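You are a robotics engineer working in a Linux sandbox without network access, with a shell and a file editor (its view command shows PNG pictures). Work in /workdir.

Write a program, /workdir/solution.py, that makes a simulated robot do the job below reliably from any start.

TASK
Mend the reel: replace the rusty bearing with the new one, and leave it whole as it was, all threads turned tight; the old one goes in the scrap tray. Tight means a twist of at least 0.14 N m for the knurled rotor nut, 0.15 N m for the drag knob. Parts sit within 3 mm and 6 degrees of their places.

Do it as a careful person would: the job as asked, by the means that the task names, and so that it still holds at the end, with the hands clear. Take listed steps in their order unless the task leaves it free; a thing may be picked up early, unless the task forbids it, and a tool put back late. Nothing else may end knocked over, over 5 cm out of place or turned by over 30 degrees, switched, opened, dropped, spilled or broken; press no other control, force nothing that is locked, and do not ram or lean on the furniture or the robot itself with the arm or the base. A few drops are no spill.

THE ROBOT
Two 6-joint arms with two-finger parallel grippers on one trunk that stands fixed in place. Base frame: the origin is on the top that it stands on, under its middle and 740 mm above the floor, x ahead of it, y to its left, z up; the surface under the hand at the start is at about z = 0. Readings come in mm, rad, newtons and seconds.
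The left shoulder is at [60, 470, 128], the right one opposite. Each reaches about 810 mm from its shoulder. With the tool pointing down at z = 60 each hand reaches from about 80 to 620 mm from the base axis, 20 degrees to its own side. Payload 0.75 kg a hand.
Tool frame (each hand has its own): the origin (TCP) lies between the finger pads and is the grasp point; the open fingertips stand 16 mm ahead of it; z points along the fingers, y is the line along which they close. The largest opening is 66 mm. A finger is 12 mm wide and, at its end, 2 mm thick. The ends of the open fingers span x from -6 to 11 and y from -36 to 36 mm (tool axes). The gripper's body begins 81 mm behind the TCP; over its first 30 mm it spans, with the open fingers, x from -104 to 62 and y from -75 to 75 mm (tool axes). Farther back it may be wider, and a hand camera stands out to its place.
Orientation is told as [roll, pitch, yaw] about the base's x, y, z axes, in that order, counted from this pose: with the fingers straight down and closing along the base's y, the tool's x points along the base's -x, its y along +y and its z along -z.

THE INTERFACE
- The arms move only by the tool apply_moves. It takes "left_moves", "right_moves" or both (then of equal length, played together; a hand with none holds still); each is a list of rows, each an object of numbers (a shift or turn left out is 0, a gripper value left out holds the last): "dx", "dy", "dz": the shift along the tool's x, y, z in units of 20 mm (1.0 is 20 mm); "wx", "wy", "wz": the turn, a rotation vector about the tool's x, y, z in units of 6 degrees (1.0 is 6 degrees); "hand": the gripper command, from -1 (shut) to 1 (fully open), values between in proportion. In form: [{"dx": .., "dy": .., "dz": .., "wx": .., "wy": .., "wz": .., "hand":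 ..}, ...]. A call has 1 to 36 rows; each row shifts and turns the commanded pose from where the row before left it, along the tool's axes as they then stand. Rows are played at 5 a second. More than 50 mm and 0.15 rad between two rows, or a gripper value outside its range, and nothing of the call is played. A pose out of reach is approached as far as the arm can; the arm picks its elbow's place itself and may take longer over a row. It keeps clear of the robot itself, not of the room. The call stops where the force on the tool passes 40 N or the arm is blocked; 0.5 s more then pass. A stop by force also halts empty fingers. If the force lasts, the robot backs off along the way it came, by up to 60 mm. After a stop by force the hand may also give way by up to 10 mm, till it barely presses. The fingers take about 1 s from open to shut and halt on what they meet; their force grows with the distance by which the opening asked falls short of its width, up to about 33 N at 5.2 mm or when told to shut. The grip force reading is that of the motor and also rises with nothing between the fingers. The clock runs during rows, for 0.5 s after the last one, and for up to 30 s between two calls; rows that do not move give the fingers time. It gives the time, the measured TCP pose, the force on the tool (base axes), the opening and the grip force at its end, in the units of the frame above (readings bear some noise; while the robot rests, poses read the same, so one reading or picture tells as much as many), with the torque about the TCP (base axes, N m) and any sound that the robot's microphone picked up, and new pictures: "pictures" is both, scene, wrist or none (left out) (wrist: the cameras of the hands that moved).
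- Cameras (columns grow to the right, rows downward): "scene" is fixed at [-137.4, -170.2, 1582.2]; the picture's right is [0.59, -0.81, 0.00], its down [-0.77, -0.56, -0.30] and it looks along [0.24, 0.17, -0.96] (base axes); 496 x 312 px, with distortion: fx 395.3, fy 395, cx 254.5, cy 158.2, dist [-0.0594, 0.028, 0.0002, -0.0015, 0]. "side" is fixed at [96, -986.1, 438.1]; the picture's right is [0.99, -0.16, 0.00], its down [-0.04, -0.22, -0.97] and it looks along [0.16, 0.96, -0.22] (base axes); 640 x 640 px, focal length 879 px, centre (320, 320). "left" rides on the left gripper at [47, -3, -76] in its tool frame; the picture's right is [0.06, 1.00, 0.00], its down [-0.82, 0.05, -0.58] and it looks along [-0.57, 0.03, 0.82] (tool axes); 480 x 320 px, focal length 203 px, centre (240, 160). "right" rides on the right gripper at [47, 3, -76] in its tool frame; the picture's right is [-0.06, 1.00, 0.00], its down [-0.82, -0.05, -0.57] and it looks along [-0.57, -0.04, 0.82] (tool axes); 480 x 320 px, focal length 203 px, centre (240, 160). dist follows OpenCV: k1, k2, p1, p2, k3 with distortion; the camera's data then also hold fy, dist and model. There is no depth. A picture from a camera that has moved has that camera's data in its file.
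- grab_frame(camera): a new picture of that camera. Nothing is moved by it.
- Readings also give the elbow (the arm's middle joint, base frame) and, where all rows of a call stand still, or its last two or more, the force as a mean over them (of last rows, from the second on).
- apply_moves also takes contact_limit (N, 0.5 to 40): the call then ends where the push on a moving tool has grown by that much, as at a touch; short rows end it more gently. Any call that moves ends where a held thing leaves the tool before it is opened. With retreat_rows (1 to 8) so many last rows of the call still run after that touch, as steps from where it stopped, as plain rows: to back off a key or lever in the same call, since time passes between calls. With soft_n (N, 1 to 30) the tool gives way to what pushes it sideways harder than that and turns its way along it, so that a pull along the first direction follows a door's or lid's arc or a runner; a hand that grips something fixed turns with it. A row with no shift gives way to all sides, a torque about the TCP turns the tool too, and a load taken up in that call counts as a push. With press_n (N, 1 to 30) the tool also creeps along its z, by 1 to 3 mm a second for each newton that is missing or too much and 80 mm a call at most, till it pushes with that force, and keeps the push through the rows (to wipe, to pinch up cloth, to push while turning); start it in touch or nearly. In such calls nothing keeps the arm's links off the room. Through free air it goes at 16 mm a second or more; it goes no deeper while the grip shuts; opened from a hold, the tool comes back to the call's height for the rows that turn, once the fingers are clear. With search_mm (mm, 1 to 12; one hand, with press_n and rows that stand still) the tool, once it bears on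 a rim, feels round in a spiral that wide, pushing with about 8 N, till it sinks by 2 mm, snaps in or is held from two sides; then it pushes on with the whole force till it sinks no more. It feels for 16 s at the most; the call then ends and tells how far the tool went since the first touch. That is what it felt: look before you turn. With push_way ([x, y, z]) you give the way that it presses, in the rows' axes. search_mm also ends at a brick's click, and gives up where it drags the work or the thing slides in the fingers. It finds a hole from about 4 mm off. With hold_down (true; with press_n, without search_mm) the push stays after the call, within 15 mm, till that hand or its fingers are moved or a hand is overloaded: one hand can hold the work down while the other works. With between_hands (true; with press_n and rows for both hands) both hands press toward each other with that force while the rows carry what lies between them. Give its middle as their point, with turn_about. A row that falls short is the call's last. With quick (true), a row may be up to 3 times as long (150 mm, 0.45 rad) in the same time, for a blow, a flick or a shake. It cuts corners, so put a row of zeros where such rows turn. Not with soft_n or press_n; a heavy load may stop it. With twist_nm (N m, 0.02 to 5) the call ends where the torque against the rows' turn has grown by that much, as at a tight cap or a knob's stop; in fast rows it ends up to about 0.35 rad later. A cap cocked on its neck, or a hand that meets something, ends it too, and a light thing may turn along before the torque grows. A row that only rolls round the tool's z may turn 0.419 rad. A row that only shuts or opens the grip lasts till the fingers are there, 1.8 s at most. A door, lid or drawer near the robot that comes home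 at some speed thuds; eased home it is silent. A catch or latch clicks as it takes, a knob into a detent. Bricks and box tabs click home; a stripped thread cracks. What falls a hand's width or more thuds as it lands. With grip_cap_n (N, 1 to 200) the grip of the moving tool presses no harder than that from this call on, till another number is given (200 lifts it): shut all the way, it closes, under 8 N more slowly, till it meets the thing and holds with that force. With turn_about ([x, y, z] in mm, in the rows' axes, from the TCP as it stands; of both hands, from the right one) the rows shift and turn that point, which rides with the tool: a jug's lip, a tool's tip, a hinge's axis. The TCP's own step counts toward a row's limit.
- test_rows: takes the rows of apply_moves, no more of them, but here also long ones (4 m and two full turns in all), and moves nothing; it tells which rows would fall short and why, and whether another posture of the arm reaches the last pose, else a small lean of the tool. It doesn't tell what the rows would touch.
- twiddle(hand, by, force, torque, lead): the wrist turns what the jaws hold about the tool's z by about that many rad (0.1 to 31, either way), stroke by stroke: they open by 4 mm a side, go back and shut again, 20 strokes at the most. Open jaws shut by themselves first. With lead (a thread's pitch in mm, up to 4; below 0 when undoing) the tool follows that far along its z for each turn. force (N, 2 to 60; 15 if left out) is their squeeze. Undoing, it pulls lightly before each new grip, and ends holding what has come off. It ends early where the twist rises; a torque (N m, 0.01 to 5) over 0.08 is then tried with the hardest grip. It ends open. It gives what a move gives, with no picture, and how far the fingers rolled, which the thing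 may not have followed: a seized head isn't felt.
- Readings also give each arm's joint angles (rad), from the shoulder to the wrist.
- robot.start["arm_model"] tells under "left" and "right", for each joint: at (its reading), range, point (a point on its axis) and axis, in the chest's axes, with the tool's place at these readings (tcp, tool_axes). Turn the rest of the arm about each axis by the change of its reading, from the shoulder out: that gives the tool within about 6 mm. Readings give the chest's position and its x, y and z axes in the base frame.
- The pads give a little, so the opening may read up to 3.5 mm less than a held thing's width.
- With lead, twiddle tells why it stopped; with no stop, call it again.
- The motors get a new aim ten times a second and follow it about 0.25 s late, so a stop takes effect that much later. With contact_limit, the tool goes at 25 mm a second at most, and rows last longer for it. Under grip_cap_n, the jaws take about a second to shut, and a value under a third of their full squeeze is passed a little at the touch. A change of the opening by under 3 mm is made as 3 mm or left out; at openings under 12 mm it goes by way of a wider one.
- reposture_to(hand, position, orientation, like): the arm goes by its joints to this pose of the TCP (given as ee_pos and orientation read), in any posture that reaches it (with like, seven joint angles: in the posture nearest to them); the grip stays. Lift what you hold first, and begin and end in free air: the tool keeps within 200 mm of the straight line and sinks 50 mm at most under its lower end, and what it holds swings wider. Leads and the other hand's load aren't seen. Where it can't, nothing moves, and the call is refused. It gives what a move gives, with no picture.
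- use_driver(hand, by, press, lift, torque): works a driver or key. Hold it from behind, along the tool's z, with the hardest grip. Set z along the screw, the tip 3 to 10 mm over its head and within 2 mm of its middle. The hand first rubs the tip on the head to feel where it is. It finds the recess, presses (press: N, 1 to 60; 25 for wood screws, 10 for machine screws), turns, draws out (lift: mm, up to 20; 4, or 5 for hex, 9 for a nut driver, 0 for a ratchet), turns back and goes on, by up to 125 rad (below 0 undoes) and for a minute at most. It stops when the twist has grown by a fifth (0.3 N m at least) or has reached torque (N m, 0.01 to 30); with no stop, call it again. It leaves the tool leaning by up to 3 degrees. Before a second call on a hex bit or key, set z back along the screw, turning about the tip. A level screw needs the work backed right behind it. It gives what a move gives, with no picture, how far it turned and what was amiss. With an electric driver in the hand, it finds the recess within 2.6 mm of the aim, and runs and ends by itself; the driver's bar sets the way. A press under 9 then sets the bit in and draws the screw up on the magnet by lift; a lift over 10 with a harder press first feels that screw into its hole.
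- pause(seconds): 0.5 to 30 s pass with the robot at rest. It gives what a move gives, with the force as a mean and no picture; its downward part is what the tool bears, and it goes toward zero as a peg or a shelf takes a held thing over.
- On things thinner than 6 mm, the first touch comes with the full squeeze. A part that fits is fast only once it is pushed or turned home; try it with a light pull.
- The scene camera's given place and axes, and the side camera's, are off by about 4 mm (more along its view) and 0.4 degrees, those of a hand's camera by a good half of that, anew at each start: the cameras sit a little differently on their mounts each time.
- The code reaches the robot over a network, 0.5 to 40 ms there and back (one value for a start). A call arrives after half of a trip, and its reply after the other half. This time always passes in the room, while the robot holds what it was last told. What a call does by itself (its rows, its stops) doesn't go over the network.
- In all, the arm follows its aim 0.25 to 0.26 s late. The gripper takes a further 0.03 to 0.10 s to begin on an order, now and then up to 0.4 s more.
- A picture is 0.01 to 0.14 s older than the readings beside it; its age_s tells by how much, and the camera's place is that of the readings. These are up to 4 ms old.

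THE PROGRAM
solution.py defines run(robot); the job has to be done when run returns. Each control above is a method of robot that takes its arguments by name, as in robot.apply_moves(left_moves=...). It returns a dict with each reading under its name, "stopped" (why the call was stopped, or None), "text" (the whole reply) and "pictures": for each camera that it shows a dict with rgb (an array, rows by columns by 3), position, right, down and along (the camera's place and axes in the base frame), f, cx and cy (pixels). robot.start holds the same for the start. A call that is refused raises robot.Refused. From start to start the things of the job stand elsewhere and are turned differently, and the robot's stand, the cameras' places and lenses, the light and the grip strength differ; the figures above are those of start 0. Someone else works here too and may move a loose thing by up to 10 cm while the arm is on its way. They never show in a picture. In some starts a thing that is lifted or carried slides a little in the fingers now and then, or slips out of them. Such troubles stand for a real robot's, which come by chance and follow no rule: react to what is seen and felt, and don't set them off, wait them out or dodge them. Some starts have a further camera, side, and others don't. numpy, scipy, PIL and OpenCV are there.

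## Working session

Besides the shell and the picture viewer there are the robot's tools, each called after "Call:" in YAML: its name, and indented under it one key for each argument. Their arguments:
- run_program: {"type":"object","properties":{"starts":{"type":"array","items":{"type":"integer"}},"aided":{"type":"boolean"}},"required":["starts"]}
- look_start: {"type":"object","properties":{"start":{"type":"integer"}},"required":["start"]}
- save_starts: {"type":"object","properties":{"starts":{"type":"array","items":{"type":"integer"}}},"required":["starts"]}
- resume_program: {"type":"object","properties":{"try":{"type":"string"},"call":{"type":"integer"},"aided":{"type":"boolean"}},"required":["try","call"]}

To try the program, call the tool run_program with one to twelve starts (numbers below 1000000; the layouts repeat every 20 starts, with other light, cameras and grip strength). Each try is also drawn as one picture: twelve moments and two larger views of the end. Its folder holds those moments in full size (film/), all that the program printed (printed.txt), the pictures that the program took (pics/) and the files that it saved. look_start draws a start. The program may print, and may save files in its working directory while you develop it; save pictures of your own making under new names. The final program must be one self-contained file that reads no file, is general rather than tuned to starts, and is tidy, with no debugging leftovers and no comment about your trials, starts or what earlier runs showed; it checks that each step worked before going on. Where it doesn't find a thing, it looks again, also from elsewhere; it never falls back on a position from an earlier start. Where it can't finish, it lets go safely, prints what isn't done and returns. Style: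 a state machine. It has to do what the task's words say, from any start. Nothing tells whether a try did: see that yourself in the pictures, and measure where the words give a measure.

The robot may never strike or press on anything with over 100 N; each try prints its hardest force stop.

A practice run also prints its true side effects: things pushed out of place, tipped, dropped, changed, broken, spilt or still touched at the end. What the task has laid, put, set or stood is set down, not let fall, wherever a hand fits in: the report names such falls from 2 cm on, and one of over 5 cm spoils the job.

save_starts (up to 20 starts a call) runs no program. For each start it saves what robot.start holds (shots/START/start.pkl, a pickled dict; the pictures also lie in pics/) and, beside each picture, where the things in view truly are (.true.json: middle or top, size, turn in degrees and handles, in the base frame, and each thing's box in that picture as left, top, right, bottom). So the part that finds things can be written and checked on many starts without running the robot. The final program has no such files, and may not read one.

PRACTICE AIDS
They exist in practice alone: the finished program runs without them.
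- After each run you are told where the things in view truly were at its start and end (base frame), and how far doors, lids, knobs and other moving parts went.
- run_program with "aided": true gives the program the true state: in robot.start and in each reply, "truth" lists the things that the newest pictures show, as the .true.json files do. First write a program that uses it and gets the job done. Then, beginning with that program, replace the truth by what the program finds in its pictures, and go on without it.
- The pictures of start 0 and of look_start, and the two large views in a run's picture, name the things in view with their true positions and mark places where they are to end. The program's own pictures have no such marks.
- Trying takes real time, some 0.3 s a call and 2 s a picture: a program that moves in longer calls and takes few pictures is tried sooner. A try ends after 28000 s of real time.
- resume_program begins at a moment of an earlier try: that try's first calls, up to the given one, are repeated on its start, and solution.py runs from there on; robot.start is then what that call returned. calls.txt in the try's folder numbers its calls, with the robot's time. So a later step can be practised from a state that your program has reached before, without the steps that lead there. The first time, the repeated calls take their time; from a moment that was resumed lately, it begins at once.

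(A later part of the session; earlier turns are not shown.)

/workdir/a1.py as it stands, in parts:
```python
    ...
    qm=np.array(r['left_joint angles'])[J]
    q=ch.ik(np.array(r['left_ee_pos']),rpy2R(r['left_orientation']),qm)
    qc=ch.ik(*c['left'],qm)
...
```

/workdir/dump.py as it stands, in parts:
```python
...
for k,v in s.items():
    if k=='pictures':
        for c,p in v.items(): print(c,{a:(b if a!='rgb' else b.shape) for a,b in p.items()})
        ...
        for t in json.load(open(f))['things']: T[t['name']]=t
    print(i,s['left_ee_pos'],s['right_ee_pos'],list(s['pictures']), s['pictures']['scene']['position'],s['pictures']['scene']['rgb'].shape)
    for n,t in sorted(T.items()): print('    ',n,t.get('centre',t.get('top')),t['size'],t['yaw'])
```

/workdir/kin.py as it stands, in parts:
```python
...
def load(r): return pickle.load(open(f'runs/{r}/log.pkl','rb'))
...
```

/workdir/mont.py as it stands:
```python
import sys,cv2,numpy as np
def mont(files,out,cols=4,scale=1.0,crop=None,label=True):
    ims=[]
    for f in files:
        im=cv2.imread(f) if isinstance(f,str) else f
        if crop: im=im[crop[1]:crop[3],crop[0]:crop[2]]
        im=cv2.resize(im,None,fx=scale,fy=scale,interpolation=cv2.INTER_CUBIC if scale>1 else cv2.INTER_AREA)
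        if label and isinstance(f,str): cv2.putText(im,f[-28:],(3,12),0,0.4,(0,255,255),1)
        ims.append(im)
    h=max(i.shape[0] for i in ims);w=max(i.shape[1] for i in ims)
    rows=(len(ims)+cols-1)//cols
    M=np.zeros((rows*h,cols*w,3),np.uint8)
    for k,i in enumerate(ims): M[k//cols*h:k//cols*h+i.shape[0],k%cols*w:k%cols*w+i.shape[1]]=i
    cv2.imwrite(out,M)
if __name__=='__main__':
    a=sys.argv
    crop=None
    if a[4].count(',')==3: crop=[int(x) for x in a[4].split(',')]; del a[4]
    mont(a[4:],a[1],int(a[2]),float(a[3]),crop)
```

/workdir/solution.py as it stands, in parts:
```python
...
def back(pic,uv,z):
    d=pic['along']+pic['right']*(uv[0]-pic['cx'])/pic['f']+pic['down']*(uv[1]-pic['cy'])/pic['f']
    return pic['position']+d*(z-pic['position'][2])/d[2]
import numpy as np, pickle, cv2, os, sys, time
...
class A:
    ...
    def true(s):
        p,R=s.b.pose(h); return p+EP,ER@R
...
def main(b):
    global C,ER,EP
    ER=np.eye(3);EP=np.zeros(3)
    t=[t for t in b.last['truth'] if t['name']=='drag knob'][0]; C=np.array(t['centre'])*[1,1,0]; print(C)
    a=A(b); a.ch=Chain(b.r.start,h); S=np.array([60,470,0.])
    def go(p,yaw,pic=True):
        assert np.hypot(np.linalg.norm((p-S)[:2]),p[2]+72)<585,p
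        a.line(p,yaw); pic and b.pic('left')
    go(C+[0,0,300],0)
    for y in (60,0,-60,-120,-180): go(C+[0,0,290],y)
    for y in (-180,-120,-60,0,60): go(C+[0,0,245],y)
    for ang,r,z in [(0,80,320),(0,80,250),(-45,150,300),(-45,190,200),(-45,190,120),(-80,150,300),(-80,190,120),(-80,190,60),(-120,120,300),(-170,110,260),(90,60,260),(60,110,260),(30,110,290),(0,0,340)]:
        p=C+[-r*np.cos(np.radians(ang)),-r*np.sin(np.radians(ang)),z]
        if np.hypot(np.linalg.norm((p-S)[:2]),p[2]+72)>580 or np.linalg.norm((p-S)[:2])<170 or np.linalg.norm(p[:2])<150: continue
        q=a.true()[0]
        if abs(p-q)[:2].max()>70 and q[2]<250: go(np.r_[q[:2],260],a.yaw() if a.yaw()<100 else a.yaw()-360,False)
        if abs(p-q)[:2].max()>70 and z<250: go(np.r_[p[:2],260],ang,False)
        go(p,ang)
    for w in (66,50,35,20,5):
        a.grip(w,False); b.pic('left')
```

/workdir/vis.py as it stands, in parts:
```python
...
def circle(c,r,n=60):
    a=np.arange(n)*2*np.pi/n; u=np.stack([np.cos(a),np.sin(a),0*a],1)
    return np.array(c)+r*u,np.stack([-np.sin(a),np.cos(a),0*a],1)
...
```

View /workdir/v/a.jpg

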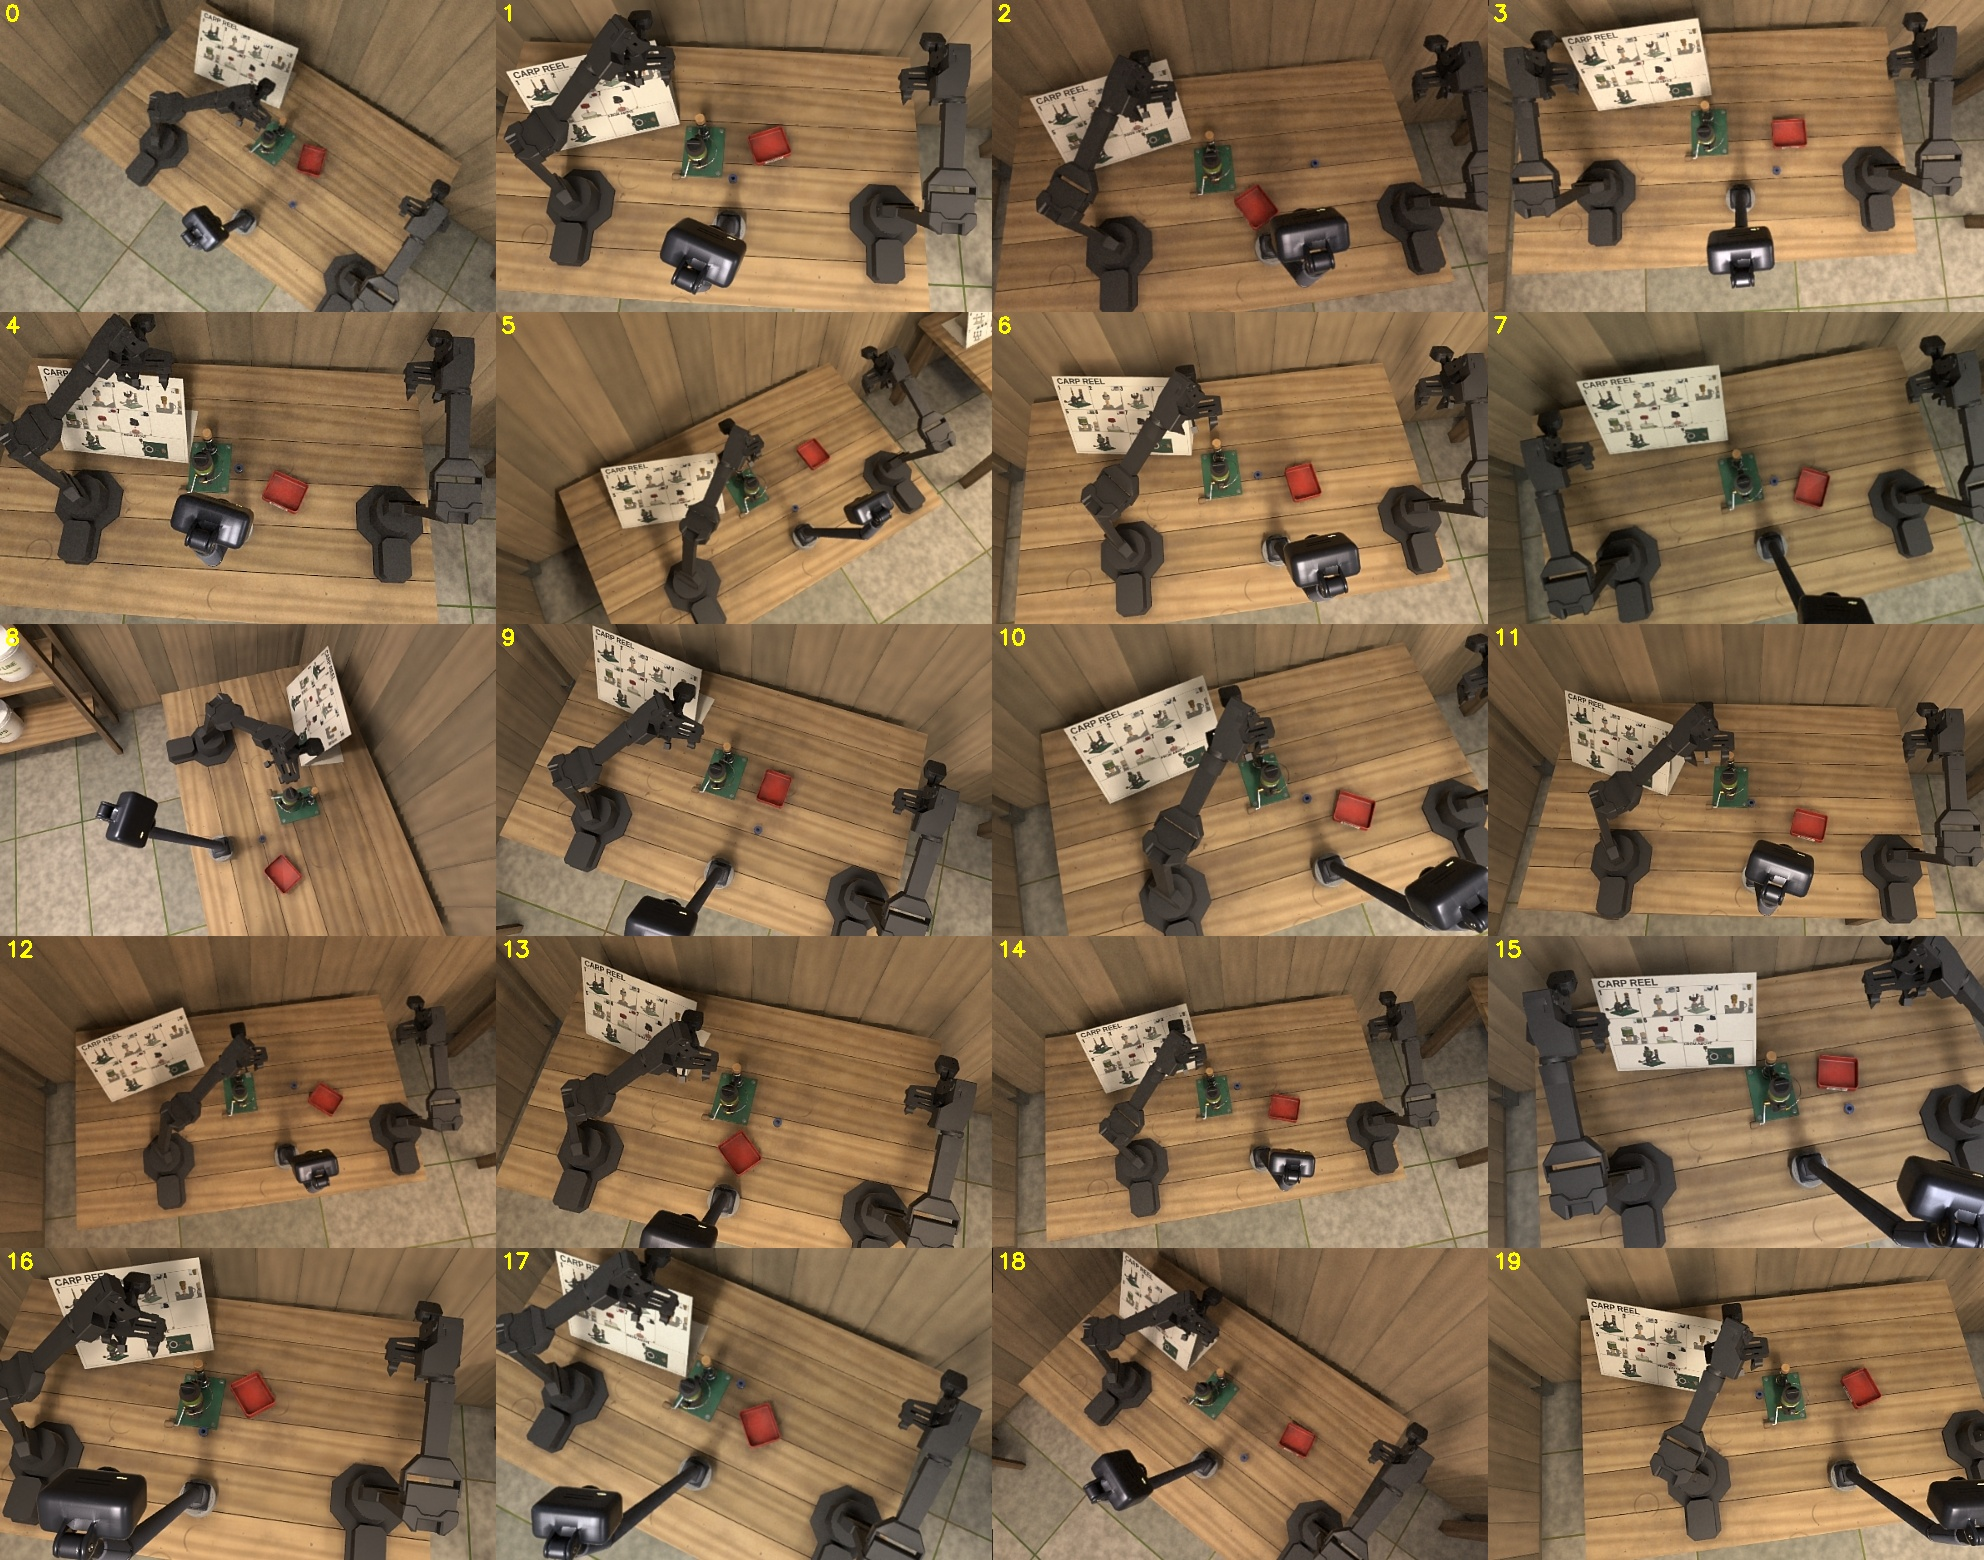

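```bash
cd /workdir; cat > t0.py <<'E'
from kin import *
from mont import mont
import sys
L=load(sys.argv[1]); ims=[]
for i,(n,k,r,c) in enumerate(L):
    if 'left' in r['pictures']:
        im=r['pictures']['left']['rgb'][...,::-1].copy(); p=r['left_ee_pos']
        cv2.putText(im,'%d %s %d'%(i,np.int32(p),np.degrees(r['left_orientation'][2])),(5,20),0,.55,(0,255,255),2); ims.append(im)
a=int(sys.argv[2]); b=int(sys.argv[3]); st=int(sys.argv[4]) if len(sys.argv)>4 else 1
print(len(ims)); mont(ims[a:b:st],'v/a.jpg',4)
E
cp t0.py sheet.py; python sheet.py 010_start11 0 24
```

```text
Traceback (most recent call last):
  File "/workdir/sheet.py", line 7, in <module>
    im=r['pictures']['left']['rgb'][...,::-1].copy(); p=r['left_ee_pos']
                                                        ~^^^^^^^^^^^^^^^
KeyError: 'left_ee_pos'
```

View /workdir/v/a.jpg

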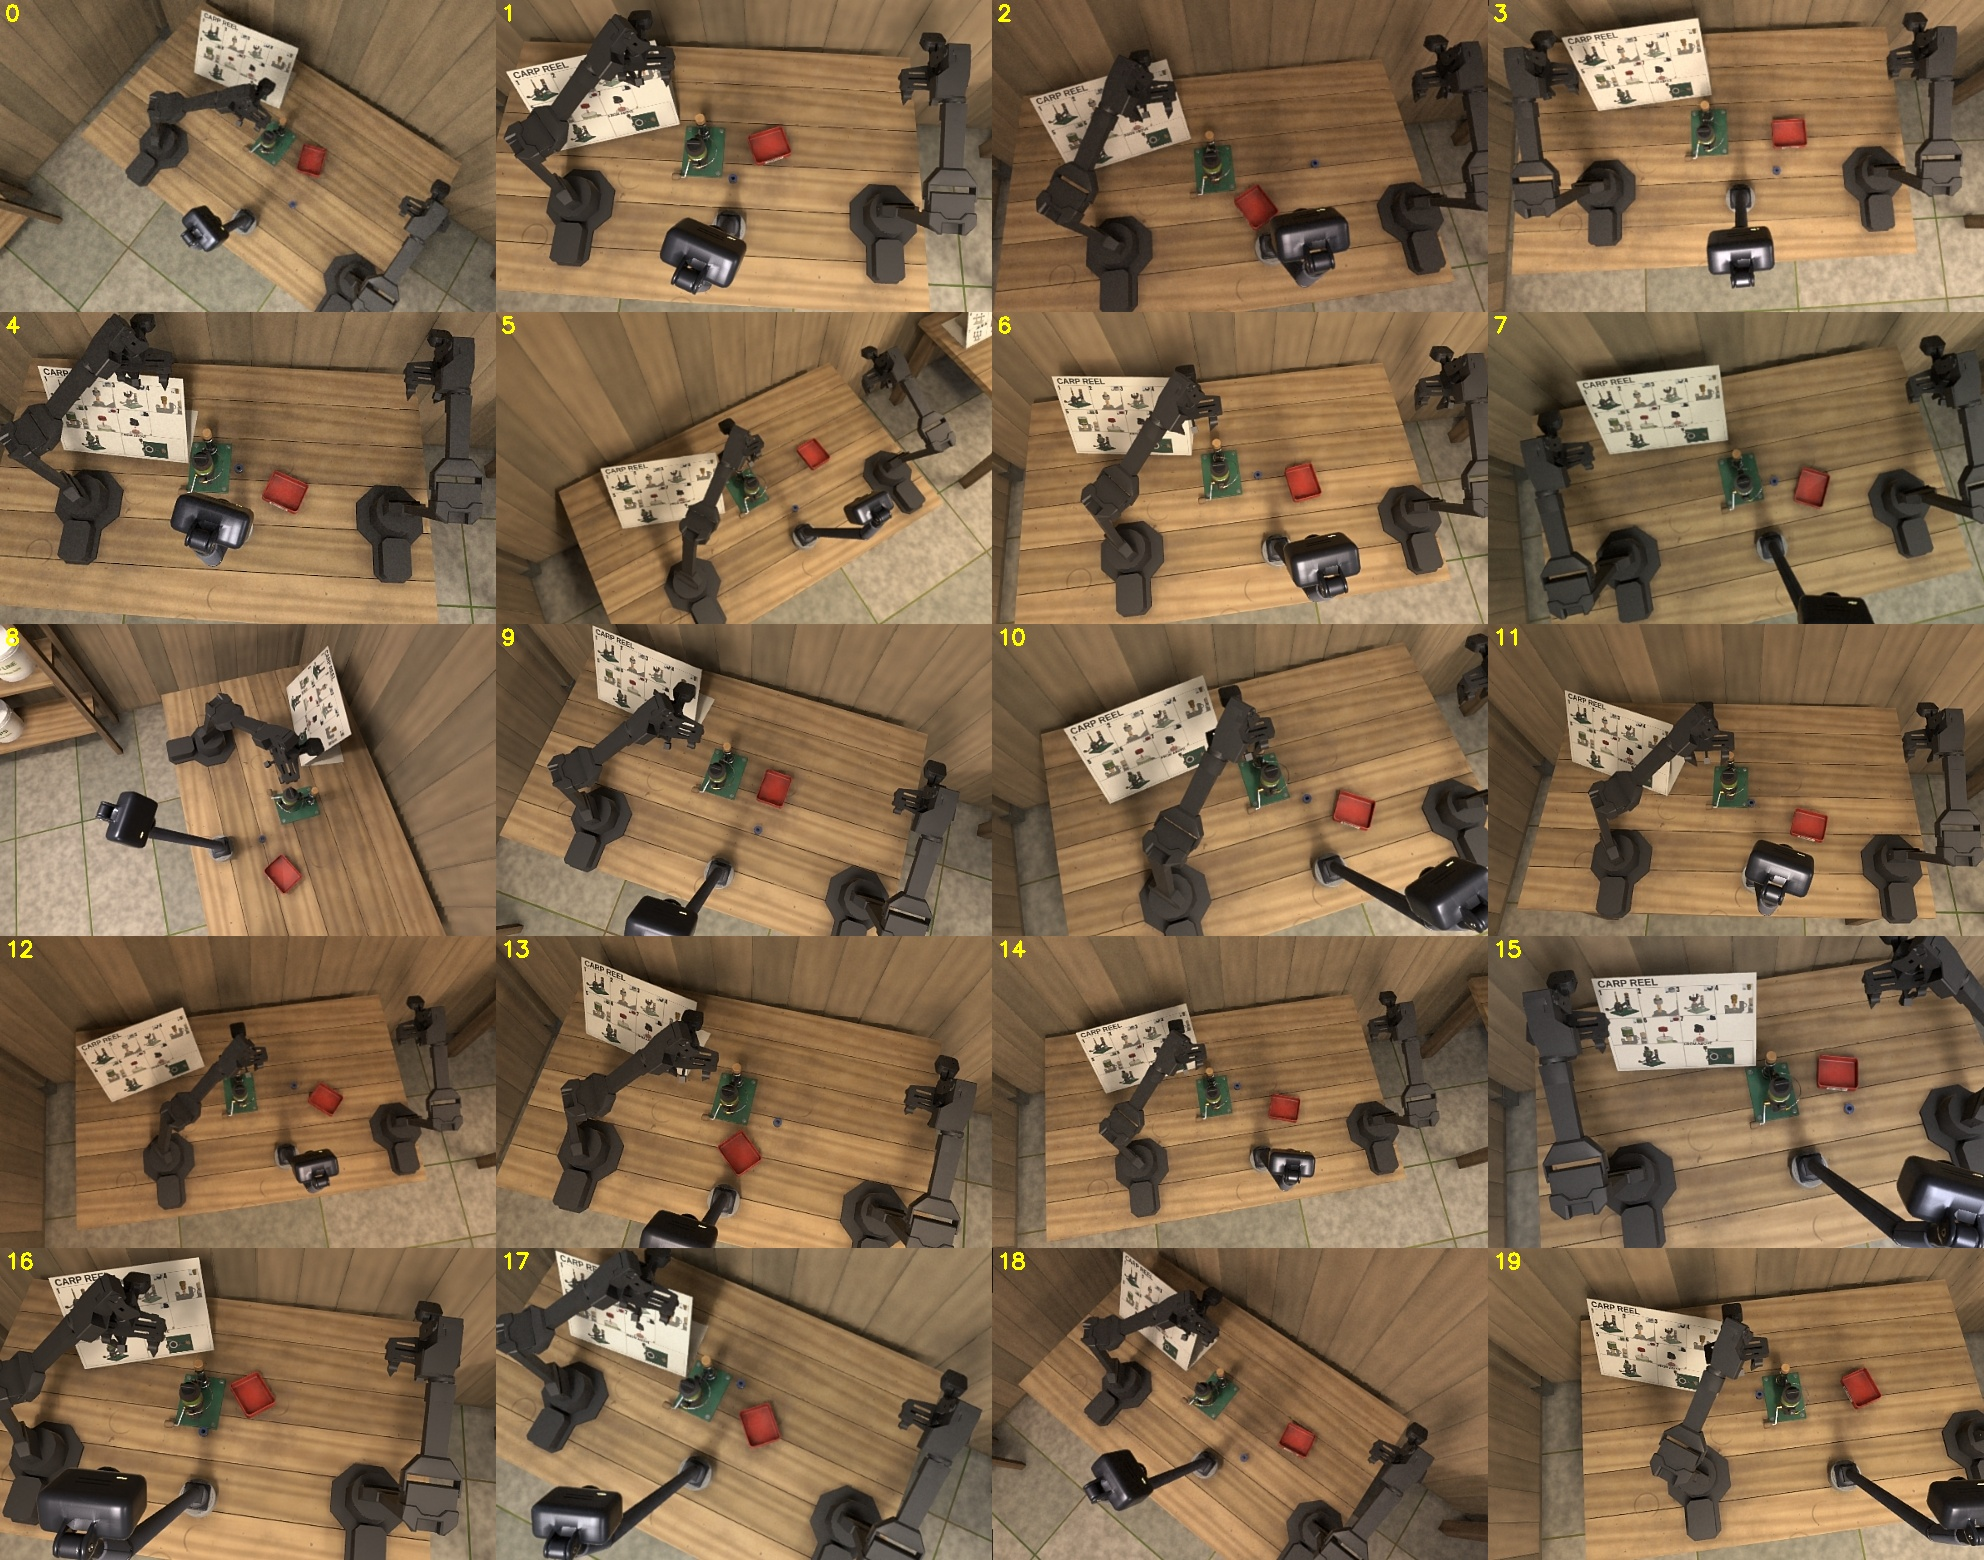

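```bash
cd /workdir; cat > sheet.py <<'E'
from kin import *
from mont import mont
import sys
L=load(sys.argv[1]); ims=[]
for i,(n,k,r,c) in enumerate(L):
    if 'left_ee_pos' in r: last=r
    if 'left' in r['pictures']:
        im=r['pictures']['left']['rgb'][...,::-1].copy(); p=last['left_ee_pos']
        cv2.putText(im,'%d %s %d'%(i,np.int32(p),np.degrees(last['left_orientation'][2])),(5,20),0,.55,(0,255,255),2); ims.append(im)
a=int(sys.argv[2]); b=int(sys.argv[3]); st=int(sys.argv[4]) if len(sys.argv)>4 else 1
print(len(ims)); mont(ims[a:b:st],'v/a.jpg',4)
print(L[2][2].keys(), L[2][2]['text'])
E
python sheet.py 010_start11 0 24
```

```text
27
dict_keys(['stopped', 'text', 'taken', 'truth', 'pictures']) taken
```

View /workdir/v/a.jpg

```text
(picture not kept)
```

```bash
cd /workdir; sed -i '$d' sheet.py; python sheet.py 007_start0 0 24; cp v/a.jpg v/b.jpg; python sheet.py 008_start0 0 24
```

```text
27
21
```

View /workdir/v/b.jpg

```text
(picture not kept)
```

View /workdir/v/a.jpg

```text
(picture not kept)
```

```bash
cd /workdir; mkdir -p src
cat > src/00_head.py <<'E'
"""Replaces the rusty bearing of a spinning reel and puts the reel together again.

Lengths are in mm, angles in rad, forces in N. Poses are in the base frame.
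"""
import itertools
from dataclasses import dataclass, field

import cv2
import numpy as np
from scipy.spatial.transform import Rotation

DEG = np.pi / 180
UP = np.array([0.0, 0.0, 1.0])
TOOL_DOWN = np.diag([-1.0, 1.0, -1.0])


class Trouble(Exception):
    """A step did not work."""


# ---------------------------------------------------------------- geometry

def vec(*values):
    return np.array(values, float)


def norm(v):
    return np.linalg.norm(v, axis=-1)


def rot(v):
    return cv2.Rodrigues(np.asarray(v, float))[0]


def rotvec(matrix):
    return Rotation.from_matrix(matrix).as_rotvec()


def skew(v):
    return np.cross(np.eye(3), v)


def wrap(angle):
    return (angle + np.pi) % (2 * np.pi) - np.pi


def spread(*sigmas):
    return np.diag(np.square(sigmas))


@dataclass
class Pose:
    p: np.ndarray
    R: np.ndarray = field(default_factory=lambda: np.eye(3))

    def __matmul__(self, other):
        return Pose(self.p + self.R @ other.p, self.R @ other.R)

    def inverse(self):
        return Pose(-self.p @ self.R, self.R.T)

    def apply(self, points):
        return points @ self.R.T + self.p

    def local(self, points):
        return (points - self.p) @ self.R

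    def moved(self, twist):
        """Shifted by twist[:3] and turned about its own origin by twist[3:], in outer axes."""
        return Pose(self.p + twist[:3], rot(twist[3:]) @ self.R)

    def minus(self, other):
        return np.r_[self.p - other.p, rotvec(self.R @ other.R.T)]


def upright(x, y, z=0.0, yaw=0.0):
    return Pose(vec(x, y, z), rot(UP * yaw))


def tool_pose(position, yaw, lean=0.0):
    """Fingers down; a lean above 0 tips the hand's body away from where its camera looks."""
    return Pose(np.array(position, float), rot(UP * yaw) @ rot([0, -lean, 0]) @ TOOL_DOWN)
E
cat > src/10_view.py <<'E'


# ---------------------------------------------------------------- pictures and outline fitting

class View:
    """A picture with the pose and the lens of its camera."""

    DIRECTIONS = 8

    def __init__(self, picture):
        self.rgb = np.asarray(picture["rgb"], np.float32)
        axes = np.array([picture["right"], picture["down"], picture["along"]], float).T
        self.pose = Pose(np.array(picture["position"], float), Rotation.from_matrix(axes).as_matrix())
        self.focal = vec(picture["f"], picture.get("fy", picture["f"]))
        self.centre = vec(picture["cx"], picture["cy"]) - 0.5
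        self.dist = picture.get("dist")
        self.size = vec(*self.rgb.shape[1::-1])
        self.blind = np.zeros(self.rgb.shape[:2], np.uint8)
        self.channels, self.gaps = {}, {}

    def project(self, points):
        q = self.pose.local(points)
        xy = q[..., :2] / np.maximum(q[..., 2:], 1.0)
        if self.dist is not None:
            k1, k2, p1, p2, k3 = self.dist
            x, y = np.moveaxis(np.clip(xy, -1.5, 1.5), -1, 0)
            r = x * x + y * y
            gain = 1 + r * (k1 + r * (k2 + r * k3))
            xy = np.stack([x * gain + 2 * p1 * x * y + p2 * (r + 2 * x * x),
                           y * gain + 2 * p2 * x * y + p1 * (r + 2 * y * y)], -1)
        return xy * self.focal + self.centre

    def on_level(self, pixels, z):
        """Where the rays through these pixels meet the level plane at height z."""
        xy = (np.reshape(pixels, (-1, 2)) - self.centre) / self.focal
        if self.dist is not None:
            xy = cv2.undistortPoints(xy[:, None], np.eye(3), np.array(self.dist, float))[:, 0]
        rays = np.c_[xy, np.ones(len(xy))] @ self.pose.R.T
        return self.pose.p + rays * (z - self.pose.p[2]) / np.minimum(rays[:, 2:], -1e-3)

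    def read(self, image, pixels, outside=0):
        u = np.rint(np.clip(pixels, -1, 1e4)).astype(int)
        inside = ((u >= 0) & (u < self.size)).all(-1)
        u = u * inside[..., None]
        return np.where(inside, image[u[..., 1], u[..., 0]], outside)

    def sees(self, pixels):
        return ((pixels > 2) & (pixels < self.size - 3)).all(-1) & (self.read(self.blind, pixels) == 0)

    def channel(self, name):
        """The colour picture, or a map that is high on things of one hue."""
        if name not in self.channels:
            red, green, blue = np.moveaxis(self.rgb, -1, 0)
            level = cv2.GaussianBlur(self.rgb.mean(2), (0, 0), 4) + 20
            hues = {"green": green - red, "red": red - 1.8 * green, "blue": blue - red}
            image = self.rgb if name == "any" else hues[name][..., None]
            self.channels[name] = image * (100 / level)[..., None]
        return self.channels[name]

    def gap_maps(self, name):
        """For each edge direction, the distance to the nearest such edge."""
        if name not in self.gaps:
            image = cv2.GaussianBlur(self.channel(name), (0, 0), 0.8)
            image = image.reshape(*self.blind.shape, -1)
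            dx, dy = (cv2.Sobel(image, cv2.CV_32F, *d).reshape(image.shape) for d in ((1, 0), (0, 1)))
            best = np.argmax(dx * dx + dy * dy, 2)[..., None]
            dx, dy = (np.take_along_axis(d, best, 2)[..., 0] for d in (dx, dy))
            edges = cv2.Canny(dx.astype(np.int16), dy.astype(np.int16), 25, 50, L2gradient=True) > 0
            angle = np.arctan2(dy, dx)
            maps = []
            for k in range(self.DIRECTIONS):
                near = abs(wrap(2 * angle - k * 2 * np.pi / self.DIRECTIONS)) < 40 * DEG
                maps.append(cv2.distanceTransform(np.uint8(~(edges & near)), cv2.DIST_L2, 3))
            self.gaps[name] = np.minimum(maps, 20)
        return self.gaps[name]

    def edge_offsets(self, name, pixels, normals, reach):
        """How far along each normal the likeliest edge lies; nan where there is none."""
        steps = np.arange(-reach - 1, reach + 1.01, 0.5)
        line = pixels[:, None] + normals[:, None] * steps[:, None]
        across = (normals[:, ::-1] * [1, -1])[:, None]
        profile = sum(cv2.remap(self.channel(name), np.float32(line + k * across), None, cv2.INTER_CUBIC,
                                borderMode=cv2.BORDER_REPLICATE) for k in (-1, 0, 1)) / 3
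        slope = profile[:, 2:] - profile[:, :-2]
        slope = norm(slope) if name == "any" else -slope
        before, peak, after = slope[:, :-2], slope[:, 1:-1], slope[:, 2:]
        steps = steps[2:-2]
        merit = np.where((peak >= before) & (peak >= after) & (peak > 6),
                         np.sqrt(abs(peak)) * np.exp(-(steps / reach) ** 2), 0)
        at = np.arange(len(pixels)), merit.argmax(1)
        bend = np.minimum(before[at] - 2 * peak[at] + after[at], -1e-6)
        return np.where(merit[at] > 0, steps[at[1]] + 0.25 * (before[at] - after[at]) / bend, np.nan)


@dataclass
class Outline:
    """Points on a thing's edges, each with the edge's way (anticlockwise from above) and its channel."""
    points: np.ndarray
    ways: np.ndarray
    kinds: np.ndarray

    def __add__(self, other):
        return Outline(np.r_[self.points, other.points], np.r_[self.ways, other.ways],
                       np.r_[self.kinds, other.kinds])

    def __getitem__(self, which):
        return Outline(self.points[which], self.ways[which], self.kinds[which])


def ring(radius, z, count=48, centre=(0, 0), kind="any"):
    angle = np.arange(count) * 2 * np.pi / count
    out = np.c_[np.cos(angle), np.sin(angle), 0 * angle]
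    return Outline(vec(*centre, z) + radius * out, np.cross(UP, out), np.full(count, kind))


def edge(a, b, count, kind="any"):
    a, b = np.array(a, float), np.array(b, float)
    share = (np.arange(count)[:, None] + 0.5) / count
    return Outline(a + share * (b - a), np.tile((b - a) / norm(b - a), (count, 1)), np.full(count, kind))


def hidden(eye, points, cylinders):
    """Which points lie behind upright cylinders (x, y, radius, bottom, top), seen from eye."""
    ray = eye - points
    flat = np.square(ray[:, :2]).sum(1) + 1e-9
    result = np.zeros(len(points), bool)
    for x, y, radius, bottom, top in cylinders:
        start = points[:, :2] - (x, y)
        half = (start * ray[:, :2]).sum(1)
        root = np.sqrt(np.maximum(half ** 2 - flat * (np.square(start).sum(1) - radius ** 2), 0))
        low, high = np.sort((vec(bottom, top)[:, None] - points[:, 2]) / (ray[:, 2] + 1e-9), 0)
        inside = np.minimum((root - half) / flat, high) - np.maximum(np.maximum((-root - half) / flat, low), 0)
        result |= inside * norm(ray) > 2.5
    return result


@dataclass
class Fit:
    pose: Pose
    support: float      # share of the outline in view that lies on edges
    count: int          # points that lie on edges
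    weight: np.ndarray  # what the picture alone tells about the pose: information matrix ...
    pull: np.ndarray    # ... and information vector, about pose
    merit: float


def outline_in_view(view, outline, pose):
    points = pose.apply(outline.points)
    pixels = view.project(points)
    ways = view.project(points + 0.1 * outline.ways @ pose.R.T) - pixels
    return points, pixels, ways[:, ::-1] * [-1, 1] / (norm(ways)[:, None] + 1e-12)


def refine(view, shape, guess, cov, pose, reaches=(4, 3, 2, 2)):
    """Pulls the outline shape(eye) onto the picture's edges, held by the guess and its covariance."""
    prior = np.linalg.inv(cov)
    outline = shape(pose.local(view.pose.p))
    for reach in reaches:
        points, pixels, normals = outline_in_view(view, outline, pose)
        seen = view.sees(pixels)
        offsets = np.full(len(pixels), np.nan)
        for kind in set(outline.kinds[seen]):
            which = seen & (outline.kinds == kind)
            offsets[which] = view.edge_offsets(kind, pixels[which], normals[which], reach)
        found = ~np.isnan(offsets)
        slope = np.stack([((view.project(points + 0.1 * axis) - pixels) * normals).sum(1) / 0.1
                          for axis in np.eye(3)], 1)
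        jacobian = np.c_[slope, np.cross(points - pose.p, slope)][found]
        offsets, step = offsets[found], np.zeros(6)
        for width in (reach, reach / 2, reach / 4, reach / 4):
            trust = 1 / (1 + ((offsets - jacobian @ step) / width) ** 2) ** 2 / EDGE_NOISE ** 2
            weight = jacobian.T * trust @ jacobian
            step = np.linalg.solve(weight + prior, jacobian.T @ (trust * offsets) + prior @ guess.minus(pose))
        pose = pose.moved(step)
        offsets = offsets - jacobian @ step
    count = int((abs(offsets) < 0.7).sum())
    away = pose.minus(guess)
    merit = np.exp(-(offsets / 0.7) ** 2).sum() - 0.3 * seen.sum() - 0.5 * away @ prior @ away
    return Fit(pose, count / max(seen.sum(), 1), count, weight, jacobian.T @ (trust * offsets), merit)


def fit(view, shape, guess, cov, samples=1500, rivals=6):
    """The pose near the guess at which the outline matches the picture best."""
    outline = shape(guess.local(view.pose.p))
    draws = np.random.default_rng(0).standard_normal((samples, 6)) * 1.3
    draws[0] = 0
    twists = draws @ np.linalg.cholesky(cov).T
    points, _, normals = outline_in_view(view, outline, guess)
    turns = Rotation.from_rotvec(twists[:, 3:]).as_matrix()
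    pixels = view.project((points - guess.p) @ turns.transpose(0, 2, 1) + (guess.p + twists[:, :3])[:, None])
    bins = np.rint(np.arctan2(normals[:, 1], normals[:, 0]) / np.pi * View.DIRECTIONS).astype(int) % View.DIRECTIONS
    gaps = np.zeros(pixels.shape[:2])
    for kind, k in set(zip(outline.kinds, bins)):
        which = (outline.kinds == kind) & (bins == k)
        gaps[:, which] = view.read(view.gap_maps(kind)[k], pixels[:, which])
    score = np.where(view.sees(pixels), 1 / (1 + (gaps / 2.5) ** 2), 0.3).sum(1) - 0.2 * np.square(draws).sum(1)
    fits = []
    for _ in range(rivals):
        best = score.argmax()
        if score[best] == -np.inf:
            break
        fits.append(refine(view, shape, guess, cov, guess.moved(twists[best])))
        score[norm(pixels - pixels[best]).mean(1) < 2] = -np.inf
    return max(fits, key=lambda f: f.merit)


EDGE_NOISE = 0.7
E
cat > dev.py <<'E'
import glob,pickle,sys,time
for f in sorted(glob.glob('/workdir/src/*.py')): exec(compile(open(f).read(),f,'exec'))
from mont import mont
np.set_printoptions(precision=2,suppress=True,linewidth=200)
def load(r): return pickle.load(open(f'/workdir/runs/{r}/log.pkl','rb'))
def rpy2R(o): return Rotation.from_euler('xyz',o).as_matrix()@TOOL_DOWN
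def frames(run,h='left'):
    out=[]
    for i,(n,k,r,c) in enumerate(load(run)):
        if 'left_ee_pos' in r: last=r
        if h in r['pictures']: out.append((i,View(r['pictures'][h]),Pose(np.array(last[h+'_ee_pos'],float),rpy2R(last[h+'_orientation'])),last,r))
    return out
def draw(v,sets,scale=2,crop=None,text=''):
    im=cv2.resize(np.uint8(v.rgb[...,::-1]),None,fx=scale,fy=scale,interpolation=cv2.INTER_CUBIC)
    for P,col in zip(sets,((0,255,255),(255,0,255),(255,255,0),(0,255,0))):
        for u in P:
            if abs(u).max()<2000: cv2.circle(im,tuple(int(x) for x in np.round(((u+.5)*scale-.5)*16)),14,col,-1,cv2.LINE_AA,4)
    if crop: im=im[crop[1]*scale:crop[3]*scale,crop[0]*scale:crop[2]*scale].copy()
    cv2.putText(im,text,(4,16),0,.5,(0,255,255),1); return im
def shown(v,shape,pose):
    u=v.project(pose.apply(shape(pose.local(v.pose.p)).points)); return u[v.sees(u)]
E
cat > c1.py <<'E'
from dev import *
G=dict(x0=-37,x1=133,y=65,ckx=100,ckz=150.5,ckr=13.8,sr=29,kr=20,kz=197)
def reel(eye,g=G):
    cs=[(g['x0'],-g['y']),(g['x1'],-g['y']),(g['x1'],g['y']),(g['x0'],g['y'])]
    vis=[eye[1]<-65,eye[0]>133,eye[1]>65,eye[0]<-37]
    o=ring(g['sr'],172,60)+ring(g['ckr'],g['ckz'],32,(g['ckx'],0))
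    for i in range(4):
        z=0 if vis[i] else 6; o=o+edge(cs[i]+(z,),cs[(i+1)%4]+(z,),30,'green')
    return o
OCC=[(0,0,28.5,30,172),(0,0,20,184,212),(100,0,13.5,0,150)]
def shape(eye):
    o=reel(eye); return o[~hidden(eye,o.points,OCC)]
def fingers(v,w):
    for s in (-1,1):
        pass
if __name__=='__main__':
  for run in sys.argv[1:]:
    F=frames(run); C=[t for t in F[0][3]['truth'] if t['name']=='drag knob'][0]['centre'];C=upright(C[0],C[1]); ims=[];out=[]
    for i,v,tcp,last,r in F:
        A=np.eye(6);A[:3,3:]=-skew(C.p-tcp.p)
        cov=A@spread(4,4,4,.05,.05,.05)@A.T
        t=time.time();f=fit(v,shape,C,cov,4000,10)
        cam=C@f.pose.inverse()@v.pose; true=cam@v.pose.inverse()@tcp; e=true.minus(tcp)
        print(i,tcp.p,'%4d'%np.degrees(last['left_orientation'][2]),e[:3],e[3:]/DEG,f.count,'%.2f %.2f'%(f.support,time.time()-t))
        ims.append(draw(v,[shown(v,shape,f.pose)],2,(120,0,400,240),str(i))); out.append(f)
    mont(ims[:24:2],'v/a.jpg',4); pickle.dump([(f.pose.p,f.pose.R) for f in out],open(f'v/{run}.pkl','wb'))
E
python c1.py 010_start11
```

```text
0 [252.4 143.1 363. ]    0 [-1.11  2.87 -0.19] [-0.24  1.89  4.27] 169 0.95 0.42
2 [300.4 102.4 303.1]    0 [-0.93  3.17  0.45] [-0.55  1.97  4.37] 174 0.93 0.40
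4 [300.9  99.2 288.9]   59 [ 0.69  3.64 -0.24] [-1.03  1.91  4.5 ] 132 0.84 0.35
6 [300.6  99.2 287.9]    0 [-0.45  2.68  0.43] [-0.6   2.02  4.59] 170 0.91 0.38
8 [299.6 100.8 287.2]  -59 [-0.38  2.5  -0.41] [-0.17  1.86  4.85] 128 0.77 0.34
10 [300.8  99.9 293.3] -119 [-0.53  3.81  0.17] [-0.36  1.51  4.59] 110 0.92 0.35
12 [300.3 100.8 288.6] -179 [ 0.34  4.24 -1.03] [-0.63  1.64  4.17] 70 0.88 0.35
14 [300.5 100.4 243.9] -180 [ 0.38  3.58 -0.83] [-0.72  1.68  4.62] 64 0.86 0.35
16 [299.8  99.9 243. ] -120 [-0.48  3.61 -0.78] [-0.43  1.63  4.93] 109 0.94 0.33
18 [299.5 100.1 245.3]  -60 [-0.79  2.37 -0.69] [-0.28  1.87  4.94] 116 0.74 0.36
20 [299.9 100.5 246.2]    0 [ 0.34  2.51 -0.3 ] [-0.66  2.25  4.92] 160 0.87 0.39
22 [300.6  98.9 247.1]   59 [ 0.84  3.07 -0.38] [-1.15  2.07  4.84] 106 0.72 0.36
25 [220.7 100.8 319.9]    0 [-0.46  3.61  0.52] [-0.22  2.25  4.63] 171 0.97 0.40
27 [220.2 100.1 249.8]    0 [0.2  3.11 0.08] [-0.27  2.47  5.01] 153 0.93 0.36
30 [193.8 205.6 301.3]  -44 [-2.49  0.86  0.6 ] [0.34 2.3  5.08] 139 0.84 0.37
32 [165.7 234.6 202.8]  -44 [-0.79  0.34  2.95] [1.14 2.79 5.53] 130 0.77 0.37
34 [166.  235.7 121.3]  -44 [-1.45  5.57  0.05] [-0.27  2.75  6.13] 72 0.80 0.38
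37 [272.  248.2 301.9]  -79 [-3.58 -2.28  1.97] [0.32 1.82 5.14] 143 0.84 0.37
39 [265.6 287.5 121.9]  -80 [ 0.2   5.4  -5.28] [-2.05  2.05  6.14] 83 0.87 0.40
41 [267.6 286.7  61.7]  -80 [ 0.3   8.12 -6.47] [-2.35  2.02  6.8 ] 79 0.82 0.32
44 [358.6 206.4 300.6] -119 [-3.34  0.57  1.7 ] [-0.35  1.13  4.92] 141 0.86 0.37
46 [205.8  44.7 292.2]   29 [0.72 3.93 0.26] [-0.35  2.22  4.33] 148 0.92 0.35
48 [205.5  44.5 292.9]   30 [0.66 3.64 0.69] [-0.31  2.2   4.47] 150 0.93 0.37
50 [205.   44.2 292.7]   30 [0.96 3.08 0.67] [-0.3   2.2   4.76] 128 0.80 0.35
52 [204.3  44.2 292.8]   30 [0.36 3.52 0.76] [-0.25  2.12  4.51] 110 0.68 0.36
54 [204.4  44.4 292.8]   30 [0.38 2.81 1.57] [-0.22  2.16  4.68] 89 0.55 0.36
56 [203.8  44.1 292.9]   30 [-1.84  0.68  3.4 ] [0.23 1.85 4.51] 84 0.52 0.36
```

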